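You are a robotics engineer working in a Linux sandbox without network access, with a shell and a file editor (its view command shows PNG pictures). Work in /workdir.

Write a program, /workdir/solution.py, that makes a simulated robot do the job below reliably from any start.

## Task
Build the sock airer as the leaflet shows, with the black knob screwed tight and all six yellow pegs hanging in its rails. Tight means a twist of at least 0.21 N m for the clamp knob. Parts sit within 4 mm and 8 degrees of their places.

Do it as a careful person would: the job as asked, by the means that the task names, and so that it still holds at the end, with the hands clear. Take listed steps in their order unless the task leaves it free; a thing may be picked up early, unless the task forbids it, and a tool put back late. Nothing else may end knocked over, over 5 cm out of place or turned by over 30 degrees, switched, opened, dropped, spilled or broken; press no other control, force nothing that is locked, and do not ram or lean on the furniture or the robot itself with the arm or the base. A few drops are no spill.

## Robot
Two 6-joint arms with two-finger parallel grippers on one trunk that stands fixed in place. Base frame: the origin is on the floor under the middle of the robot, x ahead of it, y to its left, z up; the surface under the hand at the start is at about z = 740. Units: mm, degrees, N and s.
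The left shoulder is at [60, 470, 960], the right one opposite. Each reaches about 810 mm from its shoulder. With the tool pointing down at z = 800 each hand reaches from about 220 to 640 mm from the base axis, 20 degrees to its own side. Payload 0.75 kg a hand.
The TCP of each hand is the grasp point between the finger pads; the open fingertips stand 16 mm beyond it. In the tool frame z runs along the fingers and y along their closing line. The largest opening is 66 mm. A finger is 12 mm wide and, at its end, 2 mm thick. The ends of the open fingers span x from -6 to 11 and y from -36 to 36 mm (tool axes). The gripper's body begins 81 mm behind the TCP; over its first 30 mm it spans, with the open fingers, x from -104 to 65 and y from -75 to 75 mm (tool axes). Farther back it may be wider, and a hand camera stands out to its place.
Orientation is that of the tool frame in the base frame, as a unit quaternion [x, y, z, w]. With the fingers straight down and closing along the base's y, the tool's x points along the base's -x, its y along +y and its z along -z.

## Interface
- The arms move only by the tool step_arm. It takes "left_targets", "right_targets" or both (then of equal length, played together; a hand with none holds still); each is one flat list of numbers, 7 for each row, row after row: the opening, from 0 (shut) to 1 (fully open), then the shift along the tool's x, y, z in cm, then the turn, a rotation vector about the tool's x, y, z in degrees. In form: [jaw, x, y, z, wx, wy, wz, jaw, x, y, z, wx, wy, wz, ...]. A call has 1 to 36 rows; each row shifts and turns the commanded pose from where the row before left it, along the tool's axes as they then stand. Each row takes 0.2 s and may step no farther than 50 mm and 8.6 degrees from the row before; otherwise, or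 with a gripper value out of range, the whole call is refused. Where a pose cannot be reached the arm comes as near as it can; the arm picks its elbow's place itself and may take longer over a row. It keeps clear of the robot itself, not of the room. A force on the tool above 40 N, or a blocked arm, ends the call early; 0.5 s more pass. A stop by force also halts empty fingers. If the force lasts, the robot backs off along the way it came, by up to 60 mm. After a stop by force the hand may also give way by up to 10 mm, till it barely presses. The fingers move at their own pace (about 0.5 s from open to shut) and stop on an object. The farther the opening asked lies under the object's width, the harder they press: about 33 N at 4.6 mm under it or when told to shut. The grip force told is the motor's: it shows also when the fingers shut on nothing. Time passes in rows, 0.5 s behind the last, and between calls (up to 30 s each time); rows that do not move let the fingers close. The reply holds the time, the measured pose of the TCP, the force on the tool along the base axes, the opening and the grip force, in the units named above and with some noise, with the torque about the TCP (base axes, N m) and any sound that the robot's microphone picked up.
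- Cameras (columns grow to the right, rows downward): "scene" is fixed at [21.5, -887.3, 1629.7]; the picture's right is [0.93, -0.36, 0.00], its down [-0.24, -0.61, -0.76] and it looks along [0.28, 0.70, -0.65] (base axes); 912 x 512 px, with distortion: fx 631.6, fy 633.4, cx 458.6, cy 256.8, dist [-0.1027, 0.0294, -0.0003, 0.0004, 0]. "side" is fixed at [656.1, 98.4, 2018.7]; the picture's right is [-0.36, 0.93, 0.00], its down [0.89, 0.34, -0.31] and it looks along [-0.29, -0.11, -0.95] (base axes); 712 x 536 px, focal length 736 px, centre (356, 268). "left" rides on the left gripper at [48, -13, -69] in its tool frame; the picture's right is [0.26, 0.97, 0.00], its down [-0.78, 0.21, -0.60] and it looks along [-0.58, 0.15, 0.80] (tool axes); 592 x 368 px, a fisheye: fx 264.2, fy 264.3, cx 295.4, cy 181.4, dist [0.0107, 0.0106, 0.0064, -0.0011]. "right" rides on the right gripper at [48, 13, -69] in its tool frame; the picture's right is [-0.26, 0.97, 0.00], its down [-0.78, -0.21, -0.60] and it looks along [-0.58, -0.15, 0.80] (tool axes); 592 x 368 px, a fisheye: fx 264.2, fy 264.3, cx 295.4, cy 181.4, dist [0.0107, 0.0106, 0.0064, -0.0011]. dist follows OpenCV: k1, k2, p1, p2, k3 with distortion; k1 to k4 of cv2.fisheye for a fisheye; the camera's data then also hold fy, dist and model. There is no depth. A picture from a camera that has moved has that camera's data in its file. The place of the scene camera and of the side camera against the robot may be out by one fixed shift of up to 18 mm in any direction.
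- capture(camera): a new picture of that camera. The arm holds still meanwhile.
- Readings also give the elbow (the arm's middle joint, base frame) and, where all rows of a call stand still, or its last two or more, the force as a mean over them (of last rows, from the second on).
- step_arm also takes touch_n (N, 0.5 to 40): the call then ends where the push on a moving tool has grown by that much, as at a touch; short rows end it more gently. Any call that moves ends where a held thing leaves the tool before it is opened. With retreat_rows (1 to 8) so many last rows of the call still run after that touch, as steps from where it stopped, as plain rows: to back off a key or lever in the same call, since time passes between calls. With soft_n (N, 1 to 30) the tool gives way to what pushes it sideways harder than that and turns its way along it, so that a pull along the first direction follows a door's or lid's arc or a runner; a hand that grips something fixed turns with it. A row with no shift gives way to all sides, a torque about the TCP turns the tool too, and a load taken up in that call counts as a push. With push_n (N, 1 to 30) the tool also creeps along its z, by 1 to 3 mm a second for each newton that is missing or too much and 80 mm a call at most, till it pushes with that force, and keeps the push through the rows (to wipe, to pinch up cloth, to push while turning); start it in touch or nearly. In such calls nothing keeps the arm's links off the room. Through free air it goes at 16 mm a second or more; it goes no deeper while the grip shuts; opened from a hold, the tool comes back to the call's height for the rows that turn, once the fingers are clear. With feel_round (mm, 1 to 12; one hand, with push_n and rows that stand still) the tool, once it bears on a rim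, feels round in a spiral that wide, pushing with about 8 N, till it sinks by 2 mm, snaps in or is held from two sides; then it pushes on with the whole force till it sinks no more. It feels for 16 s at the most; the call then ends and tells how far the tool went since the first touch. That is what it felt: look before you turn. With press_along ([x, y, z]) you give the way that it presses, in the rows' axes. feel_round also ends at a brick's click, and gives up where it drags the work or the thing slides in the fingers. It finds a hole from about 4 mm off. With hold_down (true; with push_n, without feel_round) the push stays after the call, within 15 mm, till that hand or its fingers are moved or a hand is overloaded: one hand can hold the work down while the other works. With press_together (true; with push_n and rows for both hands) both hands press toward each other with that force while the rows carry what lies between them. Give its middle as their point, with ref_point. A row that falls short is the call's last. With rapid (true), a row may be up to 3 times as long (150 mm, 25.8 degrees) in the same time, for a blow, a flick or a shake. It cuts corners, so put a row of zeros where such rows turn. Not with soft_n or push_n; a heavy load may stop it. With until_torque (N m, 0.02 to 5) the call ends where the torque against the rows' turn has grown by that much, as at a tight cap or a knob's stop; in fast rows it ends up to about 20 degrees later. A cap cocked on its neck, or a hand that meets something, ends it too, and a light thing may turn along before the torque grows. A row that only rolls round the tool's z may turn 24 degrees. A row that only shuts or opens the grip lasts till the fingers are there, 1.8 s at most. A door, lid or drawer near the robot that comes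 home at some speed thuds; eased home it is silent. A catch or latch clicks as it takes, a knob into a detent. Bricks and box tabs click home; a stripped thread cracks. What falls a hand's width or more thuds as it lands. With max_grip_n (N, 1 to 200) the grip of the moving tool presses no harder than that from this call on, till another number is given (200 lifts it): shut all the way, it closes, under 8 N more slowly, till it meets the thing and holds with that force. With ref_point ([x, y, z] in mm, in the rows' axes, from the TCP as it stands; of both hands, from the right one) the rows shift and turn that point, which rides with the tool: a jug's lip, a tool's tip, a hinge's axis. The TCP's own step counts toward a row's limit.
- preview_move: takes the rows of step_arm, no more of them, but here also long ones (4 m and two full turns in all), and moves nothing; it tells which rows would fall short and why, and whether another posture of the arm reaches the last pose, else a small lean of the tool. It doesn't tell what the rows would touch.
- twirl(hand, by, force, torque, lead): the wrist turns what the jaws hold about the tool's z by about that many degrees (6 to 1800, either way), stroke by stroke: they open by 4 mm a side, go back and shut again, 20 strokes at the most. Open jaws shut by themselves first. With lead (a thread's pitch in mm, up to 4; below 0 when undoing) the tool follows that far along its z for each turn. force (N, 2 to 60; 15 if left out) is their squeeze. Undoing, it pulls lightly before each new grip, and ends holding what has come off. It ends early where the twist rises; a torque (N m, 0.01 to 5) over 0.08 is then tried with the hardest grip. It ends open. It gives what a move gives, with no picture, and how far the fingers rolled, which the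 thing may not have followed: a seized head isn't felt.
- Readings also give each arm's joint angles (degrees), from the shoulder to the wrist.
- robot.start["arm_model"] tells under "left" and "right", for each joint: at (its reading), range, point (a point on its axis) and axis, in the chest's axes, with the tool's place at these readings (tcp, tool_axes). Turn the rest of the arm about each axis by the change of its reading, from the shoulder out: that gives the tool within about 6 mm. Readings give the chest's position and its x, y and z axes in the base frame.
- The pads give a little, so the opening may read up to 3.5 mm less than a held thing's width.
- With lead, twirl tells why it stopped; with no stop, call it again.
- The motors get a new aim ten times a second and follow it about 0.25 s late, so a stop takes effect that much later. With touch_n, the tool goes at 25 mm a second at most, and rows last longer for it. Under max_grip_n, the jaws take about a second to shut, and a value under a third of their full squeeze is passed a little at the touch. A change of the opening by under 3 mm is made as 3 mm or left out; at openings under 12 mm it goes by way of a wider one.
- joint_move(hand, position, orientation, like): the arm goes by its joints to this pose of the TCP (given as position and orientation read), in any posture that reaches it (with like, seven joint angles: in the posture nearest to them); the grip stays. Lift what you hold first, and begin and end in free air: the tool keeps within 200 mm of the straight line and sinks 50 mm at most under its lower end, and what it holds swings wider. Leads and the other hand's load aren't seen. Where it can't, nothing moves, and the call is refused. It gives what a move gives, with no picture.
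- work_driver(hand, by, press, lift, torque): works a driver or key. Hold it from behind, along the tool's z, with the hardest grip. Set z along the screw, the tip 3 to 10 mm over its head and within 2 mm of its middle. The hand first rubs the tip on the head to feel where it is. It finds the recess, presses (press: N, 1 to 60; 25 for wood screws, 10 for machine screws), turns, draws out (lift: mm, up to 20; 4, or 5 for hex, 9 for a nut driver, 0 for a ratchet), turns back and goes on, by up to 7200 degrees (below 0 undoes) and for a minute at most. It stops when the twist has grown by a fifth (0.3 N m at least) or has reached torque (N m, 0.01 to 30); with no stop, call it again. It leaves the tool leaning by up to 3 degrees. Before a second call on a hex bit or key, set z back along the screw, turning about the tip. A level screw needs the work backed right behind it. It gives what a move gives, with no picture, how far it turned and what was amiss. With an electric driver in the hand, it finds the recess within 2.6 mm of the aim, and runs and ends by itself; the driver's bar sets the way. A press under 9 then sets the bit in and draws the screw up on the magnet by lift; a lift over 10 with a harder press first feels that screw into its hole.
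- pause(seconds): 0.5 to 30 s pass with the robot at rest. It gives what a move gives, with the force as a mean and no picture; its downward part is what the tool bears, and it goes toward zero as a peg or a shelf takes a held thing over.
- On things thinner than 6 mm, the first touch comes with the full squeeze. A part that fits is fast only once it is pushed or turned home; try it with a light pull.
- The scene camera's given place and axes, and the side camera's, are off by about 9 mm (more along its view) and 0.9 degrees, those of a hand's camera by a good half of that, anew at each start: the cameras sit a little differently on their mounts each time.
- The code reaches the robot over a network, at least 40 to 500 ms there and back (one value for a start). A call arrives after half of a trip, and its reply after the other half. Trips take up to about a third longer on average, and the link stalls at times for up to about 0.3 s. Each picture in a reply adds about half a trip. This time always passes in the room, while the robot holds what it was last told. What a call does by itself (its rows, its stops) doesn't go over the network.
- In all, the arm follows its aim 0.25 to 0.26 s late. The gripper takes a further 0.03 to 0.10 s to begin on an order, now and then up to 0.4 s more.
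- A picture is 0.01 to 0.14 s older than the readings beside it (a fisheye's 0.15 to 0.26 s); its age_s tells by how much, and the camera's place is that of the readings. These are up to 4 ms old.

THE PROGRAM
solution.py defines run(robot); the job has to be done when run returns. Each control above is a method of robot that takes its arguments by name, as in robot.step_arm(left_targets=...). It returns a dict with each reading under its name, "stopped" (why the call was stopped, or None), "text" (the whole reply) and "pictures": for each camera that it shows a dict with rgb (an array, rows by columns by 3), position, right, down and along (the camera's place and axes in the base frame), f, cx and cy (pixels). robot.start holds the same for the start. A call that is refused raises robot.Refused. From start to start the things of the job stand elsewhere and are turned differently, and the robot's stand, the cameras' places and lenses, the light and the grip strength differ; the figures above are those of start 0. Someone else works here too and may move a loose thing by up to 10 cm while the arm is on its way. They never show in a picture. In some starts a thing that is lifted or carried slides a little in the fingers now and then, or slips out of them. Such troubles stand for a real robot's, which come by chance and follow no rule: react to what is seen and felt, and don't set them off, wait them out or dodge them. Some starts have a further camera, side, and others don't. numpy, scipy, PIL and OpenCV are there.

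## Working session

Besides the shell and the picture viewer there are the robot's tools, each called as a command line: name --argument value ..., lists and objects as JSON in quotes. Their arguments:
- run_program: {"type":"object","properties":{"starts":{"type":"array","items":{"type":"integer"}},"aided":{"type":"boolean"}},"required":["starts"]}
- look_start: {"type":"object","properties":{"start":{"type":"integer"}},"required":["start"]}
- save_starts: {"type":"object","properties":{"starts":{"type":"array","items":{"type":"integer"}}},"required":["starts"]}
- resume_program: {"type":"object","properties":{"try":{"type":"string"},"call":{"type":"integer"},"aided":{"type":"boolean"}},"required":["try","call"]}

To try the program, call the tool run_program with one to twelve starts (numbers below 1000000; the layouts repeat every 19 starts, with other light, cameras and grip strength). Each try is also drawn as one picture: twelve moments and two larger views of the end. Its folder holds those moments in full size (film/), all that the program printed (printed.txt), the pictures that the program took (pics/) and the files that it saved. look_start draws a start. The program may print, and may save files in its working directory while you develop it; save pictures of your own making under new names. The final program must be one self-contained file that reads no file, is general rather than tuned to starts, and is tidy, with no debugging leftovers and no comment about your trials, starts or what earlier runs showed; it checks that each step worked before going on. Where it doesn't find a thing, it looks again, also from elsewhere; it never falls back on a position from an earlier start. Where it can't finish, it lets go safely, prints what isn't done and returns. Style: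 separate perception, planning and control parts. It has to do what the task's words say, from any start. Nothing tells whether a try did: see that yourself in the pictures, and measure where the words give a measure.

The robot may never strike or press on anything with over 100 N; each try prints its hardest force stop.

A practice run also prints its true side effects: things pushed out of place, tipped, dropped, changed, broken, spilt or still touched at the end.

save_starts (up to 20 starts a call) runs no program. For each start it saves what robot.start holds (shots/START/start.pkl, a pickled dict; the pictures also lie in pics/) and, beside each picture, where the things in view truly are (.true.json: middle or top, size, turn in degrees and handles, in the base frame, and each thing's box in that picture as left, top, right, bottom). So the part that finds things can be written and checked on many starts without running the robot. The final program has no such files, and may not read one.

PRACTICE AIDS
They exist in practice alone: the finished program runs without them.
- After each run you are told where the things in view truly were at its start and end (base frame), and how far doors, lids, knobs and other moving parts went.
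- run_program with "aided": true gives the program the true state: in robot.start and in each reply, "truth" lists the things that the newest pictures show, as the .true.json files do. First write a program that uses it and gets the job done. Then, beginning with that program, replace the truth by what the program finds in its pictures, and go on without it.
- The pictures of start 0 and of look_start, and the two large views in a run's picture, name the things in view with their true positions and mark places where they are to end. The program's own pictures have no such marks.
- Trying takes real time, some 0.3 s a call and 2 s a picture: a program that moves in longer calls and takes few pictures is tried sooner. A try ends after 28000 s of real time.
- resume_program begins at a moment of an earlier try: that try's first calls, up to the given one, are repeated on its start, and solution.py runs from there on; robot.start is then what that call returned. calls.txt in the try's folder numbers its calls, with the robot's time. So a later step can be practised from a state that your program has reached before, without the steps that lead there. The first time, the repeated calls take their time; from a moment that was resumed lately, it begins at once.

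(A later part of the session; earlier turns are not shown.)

```bash
cd /workdir; cat src/i_seating.py; cat dev/exC.py dev/rec.py dev/tr.py
```

```text
# ======================================================================================
# Control: seating the parts and screwing the knob tight
# ======================================================================================

# How far above its seat a part first meets its counterpart, and how much it leans while it finds the hole.
ENTRY = {"post": 34, "hub": 52, "white rail": 40, "red rail": 31, "disc": 22, "knob": 12, "peg": 50}
LEAN = {"post": 5.5, "peg": 7.0}
LOOKING_HEIGHT = 14.0
TIGHT, FIRM = 0.25, 0.32


def watch_load(arm, view):
    if arm.load and see_held(view, arm.load) < DOUBTFUL - 0.1:
        TRACE("lost", view=view, things=[Thing(arm.load.kind, view.tool @ arm.load.pose)])
        raise Trouble(f"the {arm.load.kind} is not to be seen in the fingers")


def watch_tower(arm, world, schedule=NARROW):
    """Takes a picture, and corrects by it the held part, the tower, and where the hand is."""
    view = arm.look()
    watch_load(arm, view)
    support = see_tower(view, world.tower, world.things, schedule)
    if support is not None:
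        arm.drift = view.tool @ inverse(arm.model.tool(view.joints))
    TRACE("watch", support, to_twist(inverse(arm.model.tool(view.joints)) @ view.tool)[:3], np.array([heading(t.pose[:3, 0]) for t in world.tower.values()][:5]), view=view, things=list(world.tower.values()) + ([Thing(arm.load.kind, view.tool @ arm.load.pose)] if arm.load else []))
    if support is not None and support < DOUBTFUL:
        raise Trouble("the airer is not where it was")
    return view


def watch_hole(arm, world, seat):
    """Corrects where the hand is by the edges round a hole alone. Returns the direction of sight, scaled to rise by one."""
    view, mouth = arm.look(), seat.pose(ENTRY[seat.kind])[:3, 3]
    view.camera, view.tool = arm.drift @ view.camera, arm.drift @ view.tool
    height = carry(view.tool, arm.load.pose[None, :3, 3])[0, 2]
    watch_load(arm, view)
    holder, support = see_detail(view, seat.anchor, mouth, 34, world.things)
    if support < DOUBTFUL:
        raise Trouble(f"the hole for the {seat.kind} is not to be seen")
    sight = (view.camera[:3, 3] - mouth) / (view.camera[2, 3] - mouth[2])
    arm.drift = seat.anchor.pose @ inverse(holder) @ arm.drift
    arm.drift = shift(*sight * (height - (arm.tool() @ arm.load.pose)[2, 3])) @ arm.drift
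    TRACE("hole", support, miss(arm, seat.pose(ENTRY[seat.kind])), view=view, things=[Thing(seat.anchor.kind, holder), Thing(arm.load.kind, view.tool @ arm.load.pose)])
    return sight


def look_past_load(arm, world, seat):
    """Brings the held part next to its seat, where it does not hide it, and looks."""
    tool = hold_at(arm, seat.pose(ENTRY[seat.kind] + 18))
    aside = tool[:3, 1 if "rail" in seat.kind else 0] * [-1, -1, 0] * (seat.kind not in LEAN)
    joints = arm.model.joints(shift(*np.outer(aside, (32, 20, 10, 0))) @ tool)
    room = Body(arm.model, arm.opening, arm.load).clearance(world.obstacles(), np.nan_to_num(joints))
    travel_to(arm, world, joints[np.argmax(np.append((joint_margin(joints) > 1) & (room > 3), True)) % 4])
    watch_tower(arm, world, WIDE)


def hover(arm, world, place, tolerance):
    """Brings the held part to `place(6)`, just over the point of first touch."""
    for look in (True, True, False, False):
        unhindered(arm.approach(hold_at(arm, place(18)), hold_at(arm, place(6))))
        if look:
            watch_tower(arm, world)
        TRACE("hover", miss(arm, place(6)))
        if length(miss(arm, place(6))[:2]) < tolerance:
            break


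def sink(arm, pose):
    """Lowers the hand straight down, by as much as the held part is above a pose."""
    arm.glide(shift(z=-miss(arm, pose)[2]) @ arm.tool(), pace=4, learn=False)
    TRACE("sunk", miss(arm, pose), arm.force)


def start_on_stud(arm, world, seat, attempt):
    """Lowers the part straight over the post's tip; later attempts aim a little to one side."""
    entry = ENTRY[seat.kind]
    aside = shift(*turn("z", 137 * attempt)[:3, 0] * 1.2 * (attempt > 1))
    hover(arm, world, lambda height: seat.pose(entry + height) @ aside, 0.9)
    sink(arm, seat.pose(entry - 7))


def start_in_hole(arm, world, seat):
    """Pecks at a hole with the upright part, lining it up by sight each time, till it sinks in.

    A peck that meets the rim tells the true height, which a picture leaves open along its line of sight.
    """
    mouth, pecks = seat.pose(ENTRY[seat.kind]), 0
    for _ in range(12):
        aim = mouth[:3, 3] + turn("z", 137 * pecks)[:3, 0] * min(0.2 * pecks, 0.8)
        unhindered(arm.line_up(arm.load.pose[:3, 3], aim, LOOKING_HEIGHT))
        sight, tip = watch_hole(arm, world, seat), arm.load.pose[:3, 3]
        level = arm.swing_to(tip, aim)[0]
        landing = carry(arm.drift @ arm.model.tool(np.where([0, 1, 0, 0, 0, 0], level, arm.joints)), tip[None])[0]
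        TRACE("landing", (landing - mouth[:3, 3]) @ mouth[:3, :3], (aim - mouth[:3, 3]) @ mouth[:3, :3])
        if length(landing - aim) > 0.9:
            continue
        for depth in (4.5, 7.5):
            arm.dip(tip, mouth[2, 3] - depth)
            height = miss(arm, mouth)[2]
            TRACE("dipped", miss(arm, mouth), arm.force)
            if height > 2.8 - depth:
                break
        else:
            return pecks
        arm.drift, pecks = shift(*-sight * np.clip(height, -2.5, 2.5)) @ arm.drift, pecks + 1
    return None


def has_entered(arm, world, seat):
    """Whether the part is past the rim; if it seems so, it is lowered further to make sure."""
    entry = ENTRY[seat.kind]
    for depth, next_depth in ((2, 13), (8, None)):
        watch_tower(arm, world, WIDE)
        TRACE("seen", miss(arm, seat.pose(entry)))
        if miss(arm, seat.pose(entry))[2] > -depth:
            return False
        if next_depth is None or seat.kind == "knob":
            return True
        arm.glide(hold_at(arm, seat.pose(entry - next_depth)), pace=4, learn=False)


def insert(arm, world, seat):
    """Seats the held part, lets go of it, and makes sure that it is home."""
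    entry = ENTRY[seat.kind]
    look_past_load(arm, world, seat)
    for attempt in range(7):
        (start_in_hole if seat.kind in LEAN else start_on_stud)(arm, world, seat, attempt)
        entered = has_entered(arm, world, seat)
        TRACE("RESULT", seat.kind, seat.index, attempt, entered, arm.side, arm.joints.round())
        if entered:
            break
        arm.glide(shift(z=12 - miss(arm, seat.pose(entry))[2]) @ arm.tool(), learn=False)
        watch_tower(arm, world, WIDE)
    else:
        raise Trouble(f"the {seat.kind} does not go in")
    if seat.kind != "knob":
        arm.glide(hold_at(arm, seat.pose(1 if seat.kind == "peg" else -2)), pace=4, learn=False)
        TRACE("lowered", miss(arm, seat.pose()), arm.force)
        arm.relax()
    part = let_go(arm, world)
    part.pose = seat.pose(6 * (seat.kind == "knob"))
    view = watch_tower(arm, world, WIDE)
    lift, support = see_lift(view, part, seat.pose(), entry, world.things)
    TRACE("SEATED", seat.kind, lift, support, view=view, things=[part])
    if support < DOUBTFUL:
        raise Trouble(f"the {seat.kind} is not in its seat")
    if lift > (entry - 1 if seat.kind == "knob" else 3.5):
        raise Rethink(f"the {seat.kind} is stuck above its seat")
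    world.add(part, seat)


def over_knob(arm, world, height):
    """The upright pose of the tool that has the pads at a height over the disc, with the hand turned far back."""
    centre = carry(world.tower[POST].pose @ within_holder(KNOB), Z[None] * (height + PAD[2]))[0]
    tool = shift(*centre) @ POINTING_DOWN
    return tool @ turn("z", -140 - arm.model.joints(tool)[5])


def fresh_grip(arm, angle):
    arm.set_opening(44)
    arm.roll(angle, 23)
    arm.set_opening(0)
    if abs(arm.opening - GRIPS["knob"][2]) > 3.6:
        raise Trouble("the fingers missed the knob")


def tighten(arm, idle):
    """Turns the knob on slowly, and returns the greatest twist beyond that of a free turn."""
    fresh_grip(arm, -60)
    twist = 0.0
    for _ in range(14):
        arm.roll(arm.command[5] + 3, 1)
        twist = max(twist, abs(arm.torque[2]) - idle)
        TRACE("tighten", arm.joints[5], arm.torque[2], idle)
        if twist > FIRM:
            break
    return twist


def screw_knob(arm, world):
    """Runs the knob down its thread stroke by stroke, tightens it, and makes sure that it lies on the disc."""
    arm.jaw = 44 / 66
    travel_to(arm, world, arm.model.joints(over_knob(arm, world, 42)))
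    for _ in range(2):
        watch_tower(arm, world, WIDE)
        unhindered(arm.approach(over_knob(arm, world, 34), over_knob(arm, world, 15)))
    TRACE("over knob", to_twist(inverse(over_knob(arm, world, 15)) @ arm.tool()))
    arm.relax()
    idle, twist = [], 0.0
    for _ in range(14):
        fresh_grip(arm, -150)
        stopped = arm.roll(150, 12, until_torque=0.15)
        TRACE("stroke", stopped, arm.opening, arm.joints[5], arm.torque, to_twist(inverse(over_knob(arm, world, 15)) @ arm.tool())[:3])
        if stopped:
            twist = tighten(arm, np.median(idle or [0.05]))
        else:
            idle.append(abs(arm.torque[2]))
        if twist > TIGHT:
            break
    withdraw(arm, 44)
    knob, seat = world.tower[KNOB], world.seats(KNOB)[0]
    view = watch_tower(arm, world, WIDE)
    lift, support = see_lift(view, Thing("knob", knob.pose), seat.pose(), ENTRY["knob"], world.obstacles().without(knob).things)
    TRACE("KNOB", twist, lift, support)
    if twist <= TIGHT or lift > 3.5:
        raise Trouble("the knob is not screwed home")
def main(job):
    world = job.world; arm = job.arms["left"]; np.random.seed(1)
    watch_tower(arm, world, WIDE)
    peg = min(world.loose("peg"), key=lambda t: length(t.middle()[:2] - [522, 266]))
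    seats = world.seats(12); ob = world.obstacles()
    move = cheapest(seating_costs(job.models, seats, ob.without(peg)) + taking_costs(job.models, peg, ob), peg, seats)
    pick(arm, world, peg, move.grasp); out = []
    for index in (12, 8, 9, 10, 12, 8, 9, 10, 9, 8):
        seat = min(world.seats(index), key=lambda s: strain(arm.model, hold_at(arm, s.pose(30)), 30))
        try:
            look_past_load(arm, world, seat)
            hover(arm, world, lambda h: seat.pose(58 + h), 9)
            k = start_in_hole(arm, world, seat)
        except Trouble as e: k = str(e)[:12]
        tilt = to_twist(arm.grasp.pose @ arm.load.pose)[3:]
        TRACE("RESULT", index, k, arm.joints.round(), tilt); out.append(k)
        arm.glide(shift(z=14 - miss(arm, seat.pose(50))[2]) @ arm.tool(), learn=False)
    print(out)

# ---- dev only: recorder -------------------------------------------------------------
import pickle as _pk, time as _tm, traceback as _tb, os as _os, sys as _sys, io as _io
np.set_printoptions(suppress=True, linewidth=200, precision=2)
cv2.setNumThreads(1)
class Recorder:
    now = None
    def __init__(s, robot, first=0):
        s._r = robot; s.start = robot.start; s.Refused = robot.Refused; s.calls = first; s.time = robot.start.get("time")
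        s.log = [("start", {}, s._strip(robot.start))]; s.trace = open("trace.txt", "w", buffering=1); s.shots = 0; Recorder.now = s
    def _strip(s, rep):
        out = dict(rep)
        out["pictures"] = {k: dict(v, rgb=cv2.imencode(".png", v["rgb"], [cv2.IMWRITE_PNG_COMPRESSION, 1])[1]) for k, v in rep.get("pictures", {}).items()}
        return out
    def note(s, tag, **kw): s.log.append(("note", dict(kw, tag=tag), None))
    def __getattr__(s, name):
        if name.startswith("__"): raise AttributeError(name)
        def call(**kw):
            s.calls += 1
            try: rep = getattr(s._r, name)(**kw)
            except s.Refused as e:
                s.log.append((name, kw, str(e))); TRACE("REFUSED", name, str(e)); raise
            s.time = rep.get("time", s.time)
            extra = [l for l in rep["text"].split("\n") if not l.startswith(("time", "left", "right", "chest", "stops so far"))]
            if extra and name != "capture": TRACE("says", name, extra)
            s.log.append((name, kw, s._strip(rep))); return rep
        return call
    def save(s): _pk.dump(s.log, open("log.pkl", "wb"))
def _draw(v, things, sc=2, gamma=.8):
    im = cv2.resize((255 * (v.image[..., ::-1] / 255) ** gamma).astype(np.uint8), None, fx=sc, fy=sc, interpolation=cv2.INTER_CUBIC)
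    for t in things:
        s = EdgeSamples.of(v, t, things)
        if len(s.points) < 2: continue
        s.match(1)
        for p, o, w in zip(s.pixels, s.offsets, s.weights): cv2.circle(im, tuple(np.round(((p + .5) * sc - .5) * 16).astype(int)), int(7 * sc), (255, 0, 255) if w > 0 and abs(o) < .9 else (255, 255, 0), -1, cv2.LINE_AA, 4)
    return im[::-1, ::-1].copy()
def TRACE(*a, view=None, things=()):
    r = Recorder.now
    if r is None: return
    tag = ""
    if view is not None:
        r.shots += 1; tag = " [v%03d]" % r.shots; cv2.imwrite("v%03d.jpg" % r.shots, _draw(view, list(things)), [cv2.IMWRITE_JPEG_QUALITY, 88])
        r.note("view", n=r.shots, call=r.calls, camera=view.camera.copy(), tool=view.tool.copy(), joints=view.joints, opening=view.opening, side=view.model.side, errors=view.model.errors.copy(), things=[(t.kind, t.pose.copy()) for t in things])
    print("%4d %6.1f %4.0f" % (r.calls, r.time, _tm.process_time()), *("%.2f" % x if isinstance(x, float) else x for x in a), tag, file=r.trace)
class _P(_pk.Pickler):
    def persistent_id(s, o):
        if isinstance(o, Recorder): return "robot"
        if o is Recorder.now.Refused: return "refused"
        if isinstance(o, Ground):
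            if not hasattr(o, "path"):
                o.path = _os.path.abspath("ground%d.pkl" % Recorder.now.calls); _pk.dump(o.__dict__, open(o.path, "wb"))
            return "ground:" + o.path
        if isinstance(o, Shape): return "shape:" + next(k for k, v in SHAPES.items() if v is o)
        if isinstance(o, type) and globals().get(o.__name__) is o: return "class:" + o.__name__
class _U(_pk.Unpickler):
    def persistent_load(s, p):
        if p == "refused": return Recorder.now.Refused if Recorder.now else KeyError
        if p.startswith("ground:"):
            g = Ground.__new__(Ground); g.__dict__.update(_pk.load(open(p[7:], "rb"))); return g
        return Recorder.now if p == "robot" else SHAPES[p[6:]] if p.startswith("shape:") else globals()[p[6:]]
    def find_class(s, m, n): return globals()[n] if m == "__main__" else super().find_class(m, n)
def CHECK(state):
    r = Recorder.now; _P(open("cp%d.pkl" % r.calls, "wb")).dump(state); TRACE("checkpoint", r.calls)
def RESTORE(path): return _U(open(path, "rb")).load()
import sys,re,glob
# tr.py run from to [regex] [width]
run=sys.argv[1];a=int(sys.argv[2]) if len(sys.argv)>2 else 0;b=int(sys.argv[3]) if len(sys.argv)>3 else 10**9
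pat=sys.argv[4] if len(sys.argv)>4 and sys.argv[4] else None;w=int(sys.argv[5]) if len(sys.argv)>5 else 150
n=0;cap=int(sys.argv[6]) if len(sys.argv)>6 else 60
for f in sorted(glob.glob(f'/workdir/runs/{run}/trace.txt')):
    if '*' in run: print('==',f.split('/')[-2])
    for l in open(f):
        m=re.match(r'\s*(\d+)\s+(\S+)\s+\d+ (.*)',l)
        if not m or not a<=int(m[1])<=b: continue
        t=re.sub(r'np\.float64\((.*?)\)',r'\1',m[3]);t=re.sub(r'\s+',' ',t).replace('[ ','[').strip()
        if (re.search(pat,t) if pat else not re.match('checkpoint|candidates|over place|down',t)): 
            if 'stops so far' in t and 'stopped' not in t and 'heard' not in t: continue
            n+=1
            if n<=cap: print(m[1],t[:w])
if n>cap: print('...',n-cap,'more')
```

```bash
cd /workdir; cat src/d_finding.py src/e_world.py
```

```text
# ======================================================================================
# Perception: colours, calibration, and finding the things on the table
# ======================================================================================

COLOURS = ("other", "table", "clear", "plain", "black", "wood", "yellow", "red", "blue")
TABLE_BOUNDS = np.array([[180.0, -600.0], [780.0, 600.0]])
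TABLE_DEPTH = 520.0
LEAFLET_WIDTH, LEAFLET_SLOPE = 420.0, 1.8
PLATFORM_FRONT, PLATFORM_TOP = 195.0, 836.0


def tints(view):
    """For each pixel: log ratios of red and of blue to green, and the log brightness."""
    logs = np.log(cv2.GaussianBlur(view.image, (0, 0), 0.9) + 8)
    return logs[..., 0] - logs[..., 1], logs[..., 2] - logs[..., 1], logs[..., 1]


def label_colours(views):
    """Gives each view a picture of colour names, judged against the table's own colour."""
    grid = np.stack(np.meshgrid(np.arange(300, 580, 8.0), np.arange(-400, 400, 8.0), [TABLE_Z]), -1).reshape(-1, 3)
    for model in dict.fromkeys(view.model for view in views):
        own = [(view, tints(view), view.cells(view.project(grid))) for view in views if view.model is model]
        ground = np.concatenate([np.stack(maps, -1)[cells][~view.hidden[cells]] for view, maps, cells in own])
        table = np.percentile(ground, 35, axis=0)
        for width in (0.12, 0.08, 0.06, 0.06):
            table = np.median(ground[(np.abs(ground - table) < [width, 2.5 * width, 9]).all(1)], axis=0)
        for view, maps, _ in own:
            red, blue, light = (part - level for part, level in zip(maps, table))
            rules = {"blue": (blue > 0.25) & (blue - red > 0.4),
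                     "red": (red > 0.58) & (blue > -0.4),
                     "yellow": (red > 0.07) & (blue < -0.12 - 1.15 * red),
                     "wood": red > 0.21,
                     "black": (light < -0.45) & (red + 0.4 * blue > 0.075),
                     "plain": red + 0.15 * blue > 0.075,
                     "other": (red < -0.25) | (blue < -0.3),
                     "clear": red < -0.035}
            view.labels = np.select(list(rules.values()), [COLOURS.index(name) for name in rules],
                                    COLOURS.index("table")).astype(np.uint8)


def colour_spots(view, colour, height, least, most):
    """Rays to the middles of whole patches of one colour with a fitting area (mm2)."""
    count, labels = cv2.connectedComponents((view.labels == COLOURS.index(colour)).astype(np.uint8))
    cut = labels[cv2.dilate(view.hidden.astype(np.uint8), np.ones((3, 3), np.uint8)) > 0]
    spots = []
    for label in np.setdiff1d(np.nonzero(np.bincount(labels.ravel()) > 30)[0], np.append(cut, 0)):
        rays = view.rays(np.argwhere(labels == label)[:, ::-1])
        dips = np.maximum(-(rays @ view.camera[2, :3]), 0.2)
        area = len(rays) * ((view.camera[2, 3] - TABLE_Z - height) / dips.mean() / view.focal[0]) ** 2
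        if dips.mean() > 0.5 and least < area < most:
            spots.append(unit((rays / dips[:, None] ** 4).sum(0)))
    return spots


def calibrate_roughly(views):
    """First fit of the arms' errors: red, blue and yellow spots must agree between the views."""
    marks = (("red", 12, 2500, 9000), ("blue", 7, 900, 4500), ("yellow", 38, 200, 1400))
    spots = [(i, k, ray, TABLE_Z + mark[1]) for i, view in enumerate(views) for k, mark in enumerate(marks)
             for ray in colour_spots(view, *mark)]
    index, kind, rays, heights = (np.array(column) for column in zip(*spots))
    a, b = np.nonzero(np.triu((kind[:, None] == kind) & (index[:, None] != index)))
    models = list(dict.fromkeys(view.model for view in views))

    def differences(x):
        for model, part in zip(models, x.reshape(len(models), 9)):
            model.errors[:9] = part * ARM_SPREADS[:9]
        cameras = np.array([view.model.camera(view.joints) for view in views])[index]
        ways = (cameras[:, :3, :3] @ rays[:, :, None])[..., 0]
        places = cameras[:, :2, 3] + ways[:, :2] * ((heights - cameras[:, 2, 3]) / ways[:, 2])[:, None]
        return places[a] - places[b]

    x = np.zeros(9 * len(models))
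    for spread in np.geomspace(50, 4, 16):
        misfit = differences(x)
        slopes = np.stack([(differences(x + nudge) - misfit) / 0.01 for nudge in 0.01 * np.eye(len(x))], -1)
        trust = np.where(kind[a] == 2, 0.5 * (spread < 20), 1.0)
        weights = trust * np.exp(-(misfit ** 2).sum(1) / (2 * spread ** 2)) / max(spread / 2, 4) ** 2
        x -= np.linalg.solve(np.einsum("n,nij,nik->jk", weights, slopes, slopes) + np.eye(len(x)),
                             np.einsum("n,nij,ni->j", weights, slopes, misfit) + x)
    differences(x)
    for view in views:
        view.place()


class Votes:
    """For each cell of the space over the table, the share of views that see each colour there."""

    def __init__(self, views, step, height, ignored=()):
        self.step = step
        self.origin = np.append(TABLE_BOUNDS[0], TABLE_Z + step / 2)
        axes = [np.arange(low, high, step) for low, high in zip(self.origin, [*TABLE_BOUNDS[1], TABLE_Z + height])]
        self.points = np.stack(np.meshgrid(*axes, indexing="ij"), -1)
        points = self.points.reshape(-1, 3).astype(np.float32)
        votes = np.zeros((len(COLOURS), len(points)), np.float32)
        for view in views:
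            local = carry(inverse(view.camera).astype(np.float32), points)
            cells = view.cells(view.pixels(local))
            hidden = view.hidden | view.covered_by(hull for thing in ignored for hull in thing.hulls())
            weights = ~hidden[cells] * (350 / np.maximum(length(local), 300)) ** 3
            votes[view.labels[cells], np.arange(len(points))] += weights
        self.shares = (votes / (votes.sum(0) + 0.2)).reshape(len(COLOURS), *self.points.shape[:3])

    def share(self, *colours):
        return sum(self.shares[COLOURS.index(colour)] for colour in colours)

    def best_poses(self, kind, taken, count):
        """Resting poses whose inside shows the thing's colour and whose surroundings do not."""
        shape = SHAPES[kind]
        empty = np.minimum(self.share("table", "clear") * 2.5, 1)
        own = self.share(*{"wood": ("wood", "plain"), "plain": ("plain", "black"), "black": ("black", "plain")}
                         .get(shape.colour, (shape.colour,)))
        inside, outside = (own, -own) if shape.colour == "clear" else (own - empty, (empty - own) / 2)
        seeds = ndimage.uniform_filter(inside[:, :, 2], 3) > 0.15
        seeds = np.argwhere(seeds)
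        seeds = seeds[(seeds % (2 if shape.radius > 60 else 1) == 0).all(1)]
        for thing in taken:
            seeds = seeds[thing.distance(self.points[seeds[:, 0], seeds[:, 1], 2]) > 3]
        pad = int(shape.radius / self.step) + 6
        inside, outside = (np.pad(volume, ((pad, pad), (pad, pad), (0, 0))) for volume in (inside, outside))
        strides = np.array(inside.strides) // inside.itemsize
        rng = np.random.default_rng(0)
        body, halo = (rng.permutation(shape.cloud(max(3.5, shape.radius / 40), *bounds)) for bounds in ((-99, -2), (7, 13)))
        found = []
        for way, rest in enumerate(resting_poses(kind)):
            sweep = 360 / len(symmetries(kind)) if way == 0 else 360
            poses = turn("z", np.arange(0, sweep, np.clip(250 / shape.radius, 2, 15))) @ rest
            scores = np.zeros((len(poses), len(seeds)))
            for volume, cloud in ((inside, body), (outside, halo)):
                heights = carry(rest, cloud)[:, 2] - TABLE_Z
                cloud = cloud[(heights > 1) & (heights < self.step * volume.shape[2] - 1)][:90]
                for score, cells in zip(scores, np.round((carry(poses, cloud) - self.origin * Z) / self.step).astype(int)):
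                    score += volume.ravel()[((seeds + pad) @ strides[:2])[:, None] + cells @ strides].mean(1)
            best = scores.argmax(0)
            found += [(score - 0.05 * (way > 0), way, seed, poses[k]) for score, seed, k in zip(scores.max(0), seeds, best)]
        chosen = []
        for score, way, seed, pose in sorted(found, key=lambda entry: -entry[0]):
            if len(chosen) == count or score < 0.25:
                break
            if all(way != other or length(seed - place) * self.step > 22 for _, other, place, _ in chosen):
                chosen.append((score, way, seed, shift(*self.points[seed[0], seed[1], 0, :2]) @ pose))
        return [(score, pose) for score, _, _, pose in chosen]


def best_views(views, thing, count):
    """The views that show most of the thing."""
    seen = [EdgeSamples.of(view, thing, []).worth.sum() for view in views]
    return [views[k] for k in np.argsort(seen)[::-1][:count]]


def fit_resting(views, thing, others):
    """Fits a thing that lies on the table, tries its other ways to stand, and returns the support."""
    tries = []
    schedule = (7, 5, 4, 3, 2, 1.5, 1) if thing.kind == "cover" else (3, 2, 1.5, 1)
    for pose in look_alikes(thing):
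        trial = Thing(thing.kind, pose)
        support = adjust(views, {trial: lying_freedom(trial, 5, 12)}, schedule, screens=others, view_spreads=STILL)
        tries.append((support[trial] - 0.08 * (trial.pose[2, 2] < -0.9), trial.pose))
    support, thing.pose = max(tries, key=lambda entry: entry[0])
    return support


def look_alikes(thing):
    """Poses that colours alone cannot tell from the thing's own."""
    if thing.kind == "base":
        return thing.pose @ turn("z", [0, 30, 60])
    if thing.kind == "peg" and abs(thing.pose[2, 2]) > 0.9:
        return thing.pose @ turn("z", np.arange(0, 180, 30))
    if thing.kind in ("peg", "white rail", "red rail"):
        rests = [rest for rest in resting_poses(thing.kind) if thing.kind != "peg" or abs(rest[2, 2]) < 0.9]
        axis = 2 if thing.kind == "peg" else 0
        return [shift(*thing.middle()[:2]) @ turn("z", heading(thing.pose[:3, axis]) - heading(rest[:3, axis])) @ rest
                for rest in rests]
    return [thing.pose]


def heading(direction):
    return np.degrees(np.arctan2(direction[..., 1], direction[..., 0]))


def overlaps(a, b):
    return (b.distance(carry(a.pose, a.shape.cloud(max(4.0, a.shape.radius / 20), -99, -1))) < -5).any()


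def find_things(views, kinds, known):
    """Finds things of the given kinds (one for each mention) beside those already known."""
    votes = Votes(views, 4.0, 108, [thing for thing in known if thing.lowest() > TABLE_Z + 8])
    found = []
    for kind in [kind for kind in SEARCH_ORDER if kind in kinds]:
        wanted, rated = kinds.count(kind), []
        others = known + found
        candidates = votes.best_poses(kind, others, wanted + 3)
        if kind == "post":
            candidates = [(1.2, block.pose @ shift(z=6)) for block in others if block.kind == "post block"] + candidates
        for score, pose in candidates:
            if score > min(candidates[:wanted], key=lambda entry: entry[0])[0] - 0.25:
                thing = Thing(kind, pose)
                support = fit_resting(best_views(views, thing, 6), thing, others)
                rated.append((score + 1.5 * support, thing, score, support))
        TRACE("candidates", kind, [(r[1].middle()[:2].round().tolist(), round(float(r[2]), 2), round(float(r[3]), 2)) for r in rated])
        for _, thing, _, support in sorted(rated, key=lambda entry: -entry[0]):
            rivals = [other for other in known + found if (kind, other.kind) != ("post", "post block")]
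            if wanted and support > (0.15 if kind == "cover" else 0.38) and not any(overlaps(thing, other) for other in rivals):
                found.append(thing)
                wanted -= 1
    return found


SEARCH_ORDER = ("base", "hub", "disc", "red rail", "white rail", "peg block", "post block", "post", "peg", "knob", "cover")
FURNISHINGS = ["peg block", "post block", "cover"]


def calibrate(views):
    """Finds both arms' errors from the survey's pictures."""
    adjust(views, {}, (7, 6, 5, 4, 3, 2, 1, 1), calibrate=True)
    label_colours(views)
    calibrate_roughly(views)
    marks = find_things(views, ["base", "hub", "disc", "red rail", "white rail", "peg block", "post block"], [])
    adjust(views, {thing: lying_freedom(thing, 20, 5) for thing in marks}, (4, 3, 2.5, 2, 1.5, 1, 1), calibrate=True)


class Ground:
    """The table's outline and the heights of whatever stands on it apart from the known things."""

    def __init__(self, views, known):
        votes = Votes(views, 6.0, 280, ignored=known)
        self.step, self.origin = votes.step, votes.origin[:2]
        bare = votes.share("table", "clear")
        top = cv2.morphologyEx((bare[:, :, 0] > 0.6).astype(np.uint8), cv2.MORPH_OPEN, np.ones((5, 5), np.uint8))
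        self.table = cv2.fillConvexPoly(np.zeros_like(top), cv2.convexHull(cv2.findNonZero(top)), 1) > 0
        filled = bare < 0.12
        foot = filled[:, :, 1] & (votes.share(*COLOURS)[:, :, 1] > 0.6) & ndimage.binary_erosion(self.table, iterations=3, border_value=1)
        foot = ndimage.binary_dilation(ndimage.binary_opening(foot, np.ones((2, 2))))
        filled = ndimage.binary_dilation(filled, np.ones((3, 3, 1)))
        self.heights = foot * np.cumprod(filled[:, :, 1:], axis=2).sum(2) * self.step + foot * self.step
        self.wall = self.origin[0] + self.step * np.nonzero(self.table.any(1))[0][0] + TABLE_DEPTH
        self.lean_leaflets()

    def lean_leaflets(self):
        """What is as wide as a leaflet slopes back like one, though the cameras cannot tell its depth."""
        labels, count = ndimage.label(self.heights)
        for label in range(1, count + 1):
            patch = labels == label
            if patch.any(0).sum() * self.step > LEAFLET_WIDTH / 2:
                depth = np.cumsum(np.cumsum(patch, axis=0) > 0, axis=0) * self.step
                self.heights = np.where(depth > 0, np.minimum(depth * LEAFLET_SLOPE, 280), self.heights)
        solid = self.heights[..., None] > np.arange(60) * self.step
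        self.free = (ndimage.distance_transform_edt(~solid, self.step) - self.step / 2).astype(np.float32)

    def strangers(self):
        """The middles of the small things that were not recognised."""
        labels, count = ndimage.label(self.heights)
        patches = [np.argwhere(labels == label) for label in range(1, count + 1)]
        return [np.append(self.origin + self.step * cells.mean(0), TABLE_Z + 20) for cells in patches if len(cells) * self.step ** 2 < 9000]

    def cells(self, points):
        cells = (points - [*(self.origin - self.step / 2), TABLE_Z]) / self.step
        return tuple(np.clip(cells, 0, np.array(self.free.shape) - 1).astype(int).T)

    def distance(self, points):
        """Distance of points from the table, the robot's platform, the wall and the unknown things."""
        x, _, z = points.T
        platform = np.hypot(np.maximum(x - PLATFORM_FRONT, 0), np.maximum(z - PLATFORM_TOP, 0))
        return np.minimum(np.minimum(self.free[self.cells(points)], z - TABLE_Z + 1), np.minimum(platform, self.wall - x))


class Seat:
    """The place of the airer's part number `index`, fixed to the part that takes it."""

    def __init__(self, index, anchor, relative):
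        self.index, self.kind, self.anchor, self.relative = index, KIT[index], anchor, relative

    def pose(self, lift=0.0):
        return self.anchor.pose @ self.relative @ shift(z=lift)


class World:
    """What is known of the table: its ground, the things that are not in a hand, and what is built.

    `tower` maps numbers of the airer's parts to things; `site` is where its base is to stand.
    """

    def __init__(self, things, ground):
        self.things, self.ground = things, ground
        self.tower, self.site = {}, None

    def obstacles(self):
        return Obstacles(self.things, self.ground)

    def foreseen(self, index):
        """The obstacles, apart from loose parts, when the turn of that part of the airer has come."""
        return self.obstacles().without(*self.loose()).plus(*[self.planned(k) for k in self.open_places() if k < index])

    def loose(self, *kinds):
        return [thing for thing in self.things if thing.kind in (kinds or KIT) and thing not in self.tower.values()]

    def missing(self, kinds):
        return list((collections.Counter(kinds) - collections.Counter(thing.kind for thing in self.things)).elements())

    def open_places(self, *kinds):
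        return [index for index, kind in enumerate(KIT) if index not in self.tower and kind in (kinds or KIT)]

    def planned(self, index):
        """A part of the airer where it is going to be."""
        return Thing(KIT[index], (self.tower[0].pose if self.tower else self.site) @ AIRER[index].pose)

    def seats(self, index):
        """The seats of a part, one for each way round that it can go."""
        holder, ways = HOLDERS[index], symmetries(KIT[index])
        anchor = self.tower.get(holder) or self.planned(holder)
        return [Seat(index, anchor, within_holder(index) @ way) for way in ways[::len(ways) // 8 or 1]]

    def add(self, thing, seat):
        """Counts a thing as built in."""
        thing.pose = seat.anchor.pose @ within_holder(seat.index)
        self.tower[seat.index] = thing
```

```bash
cd /workdir; cat src/e_planning.py src/f_grasps.py
```

```text
# ======================================================================================
# Planning: room for the arm, and paths
# ======================================================================================

PATH_ROOM = 16.0
TRAVEL_PER_DEGREE = np.array([9, 9, 7, 3.5, 3.5, 2.2])


def box_points(low, high, step):
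    """Points on the surface of a box, at most `step` apart."""
    axes = [np.linspace(a, b, int(np.ceil((b - a) / step)) + 1) for a, b in zip(low, high)]
    grid = np.stack(np.meshgrid(*axes), -1).reshape(-1, 3)
    return grid[((grid == low) | (grid == high)).any(1)]


@functools.cache
def gripper_spheres(side, opening):
    """Centres and radii of spheres that cover a gripper, in the tool frame."""
    pieces = []
    for back in (0, 5, 10, 16, 23, 31, 41, 52, 66, 82):
        taper = min(back, 52)
        cut = box_points((-1.5 - 0.352 * taper, opening / 2 + 0.095 * back, 16 - back),
                         (9 + 0.2 * taper, opening / 2 + 2 + 0.67 * taper, 16 - back), 6 + back / 4)
        pieces += [(cut * [1, s, 1], 2 + back / 14) for s in (1, -1)]
    camera_y = -13 if side == "left" else 13
    pieces += [(box_points((-28, -63, -113), (28, 63, -93), 22), 18),
               (box_points((-92, -18, -118), (-45, 18, -93), 22), 18),
               (box_points((42, camera_y - 10, -100), (56, camera_y + 10, -76), 22), 18),
               (np.outer([-135, -165, -200], Z), 46)]
    return np.concatenate([c for c, _ in pieces]), np.concatenate([np.full(len(c), r) for c, r in pieces])


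class Obstacles:
    """Everything that the arm has to keep off."""

    def __init__(self, things, ground):
        self.things, self.ground = list(things), ground

    def plus(self, *things):
        return Obstacles([*self.things, *things], self.ground)

    def without(self, *things):
        return Obstacles([thing for thing in self.things if thing not in things], self.ground)

    def clearance(self, centres, radii):
        """For each set of spheres (... x n x 3), the least gap to an obstacle, up to PATH_ROOM."""
        points = centres.reshape(-1, 3)
        reach = np.broadcast_to(radii + PATH_ROOM, centres.shape[:-1]).ravel()
        free = np.minimum(self.ground.distance(points), reach)
        x, y, z = points.T.copy()
        for thing in self.things:
            corners = carry(thing.pose, thing.shape.corners)
            middle, half = (corners.max(0) + corners.min(0)) / 2, np.ptp(corners, axis=0) / 2
            near = np.nonzero(z - reach < middle[2] + half[2])[0]
            near = near[np.abs(y[near] - middle[1]) < half[1] + reach[near]]
            near = near[np.abs(x[near] - middle[0]) < half[0] + reach[near]]
            free[near] = np.minimum(free[near], thing.distance(points[near]))
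        return (free.reshape(centres.shape[:-1]) - radii).min(-1)


class FloorRoom:
    """A map of how far each place on the table is from its edges and from what stands on or over it."""

    def __init__(self, obstacles):
        self.step, self.origin = obstacles.ground.step, obstacles.ground.origin
        free = (obstacles.ground.table & (obstacles.ground.heights == 0)).astype(np.uint8)
        for hull in (hull for thing in obstacles.things for hull in thing.hulls()):
            cells = np.round((hull[:, :2] - self.origin) / self.step).astype(np.int32)
            cv2.fillConvexPoly(free, cv2.convexHull(cells[:, ::-1].copy()), 0)
        self.room = (ndimage.distance_transform_edt(np.pad(free, 1))[1:-1, 1:-1] - 0.5) * self.step

    def at(self, points):
        cells = (points[..., :2] - self.origin) / self.step
        return ndimage.map_coordinates(self.room, cells.reshape(-1, 2).T, order=1).reshape(cells.shape[:-1])

    def places(self, least, stride):
        """Places with at least that much room, on every `stride`-th cell."""
        return self.origin + np.argwhere(self.room[::stride, ::stride] >= least) * stride * self.step


class Body:
    """Spheres that cover an arm's forearm, its gripper and the thing that it holds."""

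    def __init__(self, model, opening, load=None):
        self.model = model
        self.centres, self.radii = gripper_spheres(model.side, round(opening))
        if load is not None:
            points = carry(load.pose, load.shape.edges[::2, 0])
            self.centres = np.concatenate([self.centres, points])
            self.radii = np.append(self.radii, np.full(len(points), 2.0))

    def spheres(self, joints):
        elbow, _, tool = self.model.frames(joints)
        forearm = carry(elbow, np.outer(np.linspace(60, FOREARM, 7), X))
        return np.concatenate([carry(tool, self.centres), forearm], -2), np.append(self.radii, np.full(7, 42.0))

    def clearance(self, obstacles, joints):
        return obstacles.clearance(*self.spheres(joints))


def travel(a, b):
    """Roughly how far the gripper moves between two sets of joint angles."""
    return length((b - a) * TRAVEL_PER_DEGREE)


def plan_path(body, obstacles, start, goal):
    """Joint angles at the corners of a clear path, or None. Near its ends it may be tighter."""
    ends = np.array([start, goal])
    end_room = body.clearance(obstacles, ends)
    end_spheres = body.spheres(ends)[0][:, :-7:10]

    def are_clear(joints, room):
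        centres, radii = body.spheres(joints)
        away = length(centres[:, None, :-7:10] - end_spheres).mean(-1)
        needed = np.minimum((end_room - 1.5 + away * room / 60).min(-1), room - 0.5)
        return obstacles.clearance(centres, radii) >= needed

    @functools.cache
    def is_joined(a, b, room):
        steps = np.linspace(nodes[a], nodes[b], int(travel(nodes[a], nodes[b]) / 9) + 2)
        return are_clear(steps[2::5], room).all() and are_clear(steps, room).all()

    def search(room):
        queue, reached = [(0.0, 0.0, [0])], set()
        for _ in range(1500):
            if not queue:
                break
            _, so_far, route = heapq.heappop(queue)
            node = route[-1]
            if node in reached or (node and not is_joined(route[-2], node, room)):
                continue
            if node == 1:
                return nodes[route]
            reached.add(node)
            costs = so_far + travel(nodes[node], nodes) + 40
            for other, outlook in enumerate(costs + 1.3 * travel(nodes, goal)):
                if other not in reached:
                    heapq.heappush(queue, (outlook, costs[other], route + [other]))
        return None

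    if end_room[1] < end_room[0]:
        path = plan_path(body, obstacles, goal, start)
        return None if path is None else path[::-1]
    rng, tools = np.random.default_rng(0), body.model.tool(ends)
    rises = [body.model.joints(shift(z=[30, 70, 130]) @ tool) for tool in tools]
    folds = [end + np.outer([4, 10, 20], fold) for end in ends for fold in ([0, -1, 0, 0, 0, 0], [0, -1.5, 1.2, 0, 0, 0])]
    nodes, fresh = ends, np.concatenate(rises + folds)
    for room, spread in ((PATH_ROOM, 8), (PATH_ROOM, 16), (PATH_ROOM, 28), (11, 12), (11, 20), (7, 12), (7, 30), (7, 20)):
        fresh = fresh[joint_margin(fresh) > 0]
        nodes = np.concatenate([nodes, fresh[are_clear(fresh, room)]])
        path = search(room)
        if path is not None:
            return path
        along = np.clip(rng.uniform(-0.3, 1.3, (30, 1)), 0, 1)
        between = start + (goal - start) * along + spread * (rng.normal(size=(30, 6)) * [0.6, 0.6, 1, 1, 1, 1.5] - [0, 0.6, 0, 0, 0, 0])
        beside = [body.model.joints(shift(*(5 * spread * (rng.normal(size=(15, 3)) + 0.7 * Z)).T) @ tool) for tool in tools]
        fresh = np.concatenate([between, *beside])
    return None


def straight_path(model, start, goal, step=10.0):
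    """Joint angles along the straight way between two poses of the tool."""
    twist = to_twist(inverse(start) @ goal)
    count = int(max(length(twist[:3]), 4 * length(twist[3:])) / step) + 1
    return model.joints(np.array([start @ from_twist(twist * k / count) for k in range(1, count + 1)]))


# ======================================================================================
# Planning: grasps, moves, and the site to build on
# ======================================================================================

Grasp = collections.namedtuple("Grasp", "pose width opening")
Move = collections.namedtuple("Move", "cost side thing grasp goal")

BACK_OFF, TABLE_RISE = 45.0, 30.0
TABLE_WEIGHT, SEAT_WEIGHT, RELAY_COST, DEAD_END = 0.5, 1.5, 3.0, 60.0

# For each kind: the points where the pads may go, the closing directions, and the widths there.
GRIPS = {
    "base": ([(0, 0, 36)], SQUARE, 32),
    "post": ([(0, 0, 135), (0, 0, 100), (0, 0, 65)], SQUARE, 18),
    "hub": ([(0, 0, 8)], SQUARE, 54),
    "white rail": ([(x, 0, 9) for x in (28, -28, 40, -40)], (0, 180), 25),
    "red rail": ([(x, 0, 9) for x in (28, -28, 40, -40)], (0, 180), 25),
    "disc": ([(0, 0, 7.5)], ROUND, 49.5),
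    "knob": ([(0, 0, 13)], ROUND, 31),
    "peg": ([(0, 0, 58)], SQUARE, (18, 20)),
}
# How far above its seat a part is brought.
RISE = {"base": 0, "post": 48, "hub": 64, "white rail": 52, "red rail": 52, "disc": 34, "knob": 22, "peg": 62}


@functools.cache
def grasps_of(kind):
    """Tool poses in the thing's frame, their tilts, how much each is disliked, and the widths."""
    points, yaws, widths = GRIPS[kind]
    grasps = []
    for (rank, point), yaw, tilt in itertools.product(enumerate(points), yaws, np.arange(-135, 136, 7.5)):
        pose = shift(*point) @ turn("z", yaw) @ POINTING_DOWN @ turn("y", tilt) @ shift(*-PAD)
        lowest = carry(pose, np.array(finger_section(16, 0, 0, 0)))[:, 2].min()
        dislike = 0.4 * (rank // 2 if "rail" in kind else rank)
        grasps.append((shift(z=max(0, 2.5 - lowest)) @ pose, tilt, dislike, np.resize(widths, 2)[int(yaw % 180 > 0)]))
    return [np.array(column) for column in zip(*grasps)]


def make_grasp(kind, index):
    poses, _, _, widths = grasps_of(kind)
    return Grasp(poses[index], widths[index], min(widths.max() + 13, 66))


def rise_of(thing):
    """How far a thing has to be lifted to come free."""
    return TABLE_RISE if thing.lowest() < TABLE_Z + 3 else RISE[thing.kind]


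def strain(model, tools, rise):
    """How awkward it is for an arm to work at tool poses and above them; inf where it cannot."""
    joints = model.joints(np.array([tools, shift(z=rise) @ tools, tools @ shift(z=-BACK_OFF)]))
    margin = joint_margin(joints).min(0)
    stretch = np.maximum(75 - joints[..., 2].min(0), 0)
    camera_on_top = tools[..., 2, 0] > 0.05
    cost = (stretch / 14) ** 2 + 8 / (np.abs(margin) + 3) + (angle_between(tools[..., :3, 2], -Z) / 25) ** 2 + 0.6 * camera_on_top
    return np.where((margin > 1) & (np.abs(joints - joints[0]).max((0, -1)) < 40), cost, np.inf)


def handling_costs(model, thing, obstacles, rise, allowed=True):
    """For each grasp, the cost of taking or leaving the thing where it is; inf where impossible."""
    tools = thing.pose_in_grip() @ grasps_of(thing.kind)[0]
    costs = np.where(allowed, strain(model, tools, rise), np.inf)
    able = np.isfinite(costs)
    if able.any():
        tools = tools[able]
        stations = [shift(z=rise * k) @ tools for k in (0, 0.3, 0.6, 1)] + [tools @ shift(z=-BACK_OFF * k) for k in (0.4, 1)]
        body = Body(model, make_grasp(thing.kind, 0).opening)
        room = body.clearance(obstacles.plus(thing), np.nan_to_num(model.joints(np.array(stations))))
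        lowest = room.min(0)
        costs[able] += np.where(lowest > 0, 4 / (np.abs(lowest) + 1) + 8 / (np.abs(room[[3, 5]].min(0)) + 2), np.inf)
    return costs


def taking_costs(models, thing, obstacles):
    """The cost of taking the thing, for each arm and grasp."""
    others, dislike = obstacles.without(thing), grasps_of(thing.kind)[2]
    return np.array([TABLE_WEIGHT * handling_costs(models[side], thing, others, rise_of(thing)) + dislike for side in SIDES])


def seating_costs(models, seats, obstacles):
    """The cost of seating a part, for each seat, arm and grasp."""
    kind = seats[0].kind
    upright = np.abs(grasps_of(kind)[1]) <= 60
    return SEAT_WEIGHT * np.array([[handling_costs(models[side], Thing(kind, seat.pose()), obstacles, RISE[kind], upright)
                                    for side in SIDES] for seat in seats])


def cheapest(costs, thing, goals):
    """The move that belongs to the least of costs given for each goal, arm and grasp."""
    goal, side, grasp = np.unravel_index(costs.argmin(), costs.shape)
    return Move(costs.min(), SIDES[side], thing, make_grasp(thing.kind, grasp), goals[goal])


def free_places(thing, obstacles, rests):
    """Poses of the thing on free parts of the table, and how crowded each is."""
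    room = FloorRoom(obstacles)
    yaws = np.arange(0, 360 / min(len(symmetries(thing.kind)), 4), 15 if len(symmetries(thing.kind)) <= 4 else 90)
    poses = (shift(*room.places(20, 3).T)[:, None, None] @ turn("z", yaws)[:, None] @ np.array(rests)).reshape(-1, 4, 4)
    gaps = room.at(carry(poses, thing.shape.edges[::5, 0])).min(1)
    return poses[gaps > 10], 40 / np.minimum(gaps[gaps > 10], 45)


def rough_costs(model, tools, *surroundings):
    """Costs of handling things on the table that mind only the wrist's room, for each set of obstacles."""
    costs = np.array([TABLE_WEIGHT * strain(model, tools, TABLE_RISE)] * len(surroundings))
    able = np.isfinite(costs[0])
    wrists = carry(tools[able], np.outer([-110, -160, -210], Z))
    for row, obstacles in zip(costs, surroundings):
        row[able] += np.where(obstacles.clearance(wrists, np.full(3, 48.0)) > 0, 0, np.inf)
    return costs


def best_relay(models, thing, seating, now, later):
    """The best way to put the thing down elsewhere, given the costs of seating it and the obstacles then."""
    taking = taking_costs(models, thing, now)
    now, later = now.without(thing), later.without(thing)
    places, crowding = free_places(thing, now.plus(*later.things), resting_poses(thing.kind)[:1])
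    grasps, _, dislike, _ = grasps_of(thing.kind)
    seating = seating + dislike
    useful = np.isfinite([taking, seating]).any(0)

    def total(putting, retaking):
        direct = (retaking + seating).min((-1, -2))
        by_another_place = (putting.min(-1) + seating.min(-1)).min(-1) + 3 * RELAY_COST
        onward = np.min([direct, by_another_place, DEAD_END + np.minimum(putting.min(-1), 9).sum(-1)], 0)
        return taking + putting + onward[..., None, None] + RELAY_COST

    rough = np.full((2, len(places), *taking.shape), np.inf)
    for k, side in enumerate(SIDES):
        rough[:, :, k, useful[k]] = rough_costs(models[side], places[:, None] @ grasps[useful[k]], now, later)
    outlook = total(*rough).min((1, 2)) + crowding
    best = Move(np.inf, None, thing, None, None)
    for tried in range(100):
        if not len(places) or outlook.min() + tried / 8 >= best.cost:
            break
        k = outlook.argmin()
        exact = [[handling_costs(models[side], Thing(thing.kind, places[k]), obstacles, TABLE_RISE, np.isfinite(costs[k, s]))
                  for s, side in enumerate(SIDES)] for obstacles, costs in zip((now, later), rough)]
        move = cheapest(total(*TABLE_WEIGHT * np.array(exact))[None] + crowding[k], thing, places[[k]])
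        best = move if move.cost < best.cost else best
        outlook += np.exp(-length(places[:, :2, 3] - places[k, :2, 3]) / 15) / 2
        outlook[k] = np.inf
    return best


def place_for_load(model, load, opening, obstacles):
    """A free place where an arm can put down what it holds, however it holds it; None if there is none."""
    places, crowding = free_places(load, obstacles, resting_poses(load.kind)[:3])
    places = (places[:, None] @ symmetries(load.kind)[::len(symmetries(load.kind)) // 12 or 1]).reshape(-1, 4, 4)
    tools = places @ inverse(load.pose)
    costs = rough_costs(model, tools, obstacles)[0] + np.repeat(crowding, len(places) // len(crowding)) + 3 * (places[:, 2, 2] < 0.9)
    for k in np.argsort(costs)[:min(200, np.isfinite(costs).sum())]:
        stations = np.array([tools[k], shift(z=TABLE_RISE) @ tools[k], tools[k] @ shift(z=-BACK_OFF)])
        if Body(model, opening).clearance(obstacles, model.joints(stations)).min() > 0:
            return places[k]
    return None


def places_to_look_from(models, point, obstacles):
    """Arms and joint angles that show a point closely from up to three sides."""
    rng, chosen = np.random.default_rng(0), []
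    turns = turn("z", rng.uniform(0, 360, 400)) @ turn("y", rng.uniform(0, 45, 400)) @ turn("z", rng.uniform(0, 360, 400))
    tools = shift(*point) @ turns @ POINTING_DOWN @ shift(25, 0, -rng.uniform(90, 150, 400))
    for side, model in models.items():
        costs = strain(model, tools, 0)
        able = np.nonzero(costs < 12)[0]
        clear = Body(model, 66).clearance(obstacles, model.joints(tools[able])) > 12 if len(able) else []
        chosen += [(costs[k], side, model.joints(tools[k])) for k in able[clear]]
    looks, sights = [], []
    for _, side, joints in sorted(chosen, key=lambda entry: entry[0]):
        sight = models[side].camera(joints)[:3, 3] - point
        if len(looks) < 3 and all(angle_between(sight, other) > 30 for other in sights):
            looks.append((side, joints))
            sights.append(sight)
    return looks


def pair_up(models, things, seatings, obstacles):
    """Shares the things among the seats. Gives for each pair the cost of the direct move, the thing and the seat."""
    takings = [taking_costs(models, thing, obstacles) for thing in things]
    costs = np.array([[min((taking + seating).min(), DEAD_END + min(taking.min(), 9)) for seating in seatings] for taking in takings])
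    return [(costs[row, column], things[row], column) for row, column in zip(*linear_sum_assignment(costs))]


def way_of_base(start, goal):
    """Poses of the base as it slides straight from one pose to another."""
    steps = np.linspace(0, 1, int(gap(start, goal)[0] / 20) + 2)
    yaw = heading((inverse(start) @ goal)[:3, 0])
    return shift(*np.outer(steps, goal[:3, 3] - start[:3, 3]).T) @ start @ turn("z", steps * yaw)


def best_slide(models, base, site, obstacles):
    """The best arm and grasp to slide the base to the site."""
    goals = np.array([goal for goal in site @ symmetries("base") if gap(base.pose, goal)[1] < 80])
    others = obstacles.without(base)
    costs = [[np.mean([handling_costs(models[side], Thing("base", pose), others, 0) for pose in way_of_base(base.pose, goal)], 0)
              + gap(base.pose, goal)[1] / 30 for side in SIDES] for goal in goals]
    return cheapest(np.array(costs), base, goals)


def lies_in_way(thing, places):
    """Whether the base would touch the thing, for each way (... x n x 2) that its middle may take."""
    outline = carry(thing.pose, thing.shape.edges[::3, 0])[:, :2]
    return length(places[..., None, :] - outline).min((-1, -2)) < BASE_RADIUS + 8


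def rank_sites(models, base, loose, fixed):
    """Poses for the base, the best first: all seats are easy to reach, and little has to be cleared away."""
    room, start = FloorRoom(fixed), base.pose[:2, 3]
    places = room.places(BASE_RADIUS + 4, 2)
    places = np.concatenate([[start], places[length(places - start) < 260]])
    ways = start + (places - start)[:, None] * np.linspace(0, 1, 12)[:, None]
    is_open = room.at(ways).min(1) >= min(BASE_RADIUS + 4, room.at(start) - 2)
    places, ways = places[is_open], ways[is_open]
    costs = length(places - start) / 60 + 6 / (room.at(places) - BASE_RADIUS + 1).clip(2)
    costs += sum(lies_in_way(thing, ways) * RELAY_COST * (1 + thing.shape.radius / 100) for thing in loose)
    sites = shift(*places.T, TABLE_Z)[:, None] @ turn("z", np.arange(0, 180, 15))
    costs = costs[:, None]
    for part in AIRER[1:]:
        grasps, tilts, dislike, _ = grasps_of(part.kind)
        grasps = grasps[np.isin(tilts, (0,) if part.kind == "knob" else (0, -15, -30, -45)) & (dislike == 0)]
        tools = sites[:, :, None] @ part.pose @ grasps[::1 + 2 * (len(grasps) > 50)]
        middle = np.mean([thing.middle() for thing in loose if thing.kind == part.kind] or [base.middle()], 0)
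        costs = costs + np.min([SEAT_WEIGHT * strain(models[side], tools, RISE[part.kind]).min(-1)
                                + RELAY_COST * (length((middle - SHOULDERS[side])[:2]) > 640) for side in SIDES], 0).clip(0, DEAD_END)
    return sites.reshape(-1, 4, 4)[np.argsort(costs.ravel())]
```

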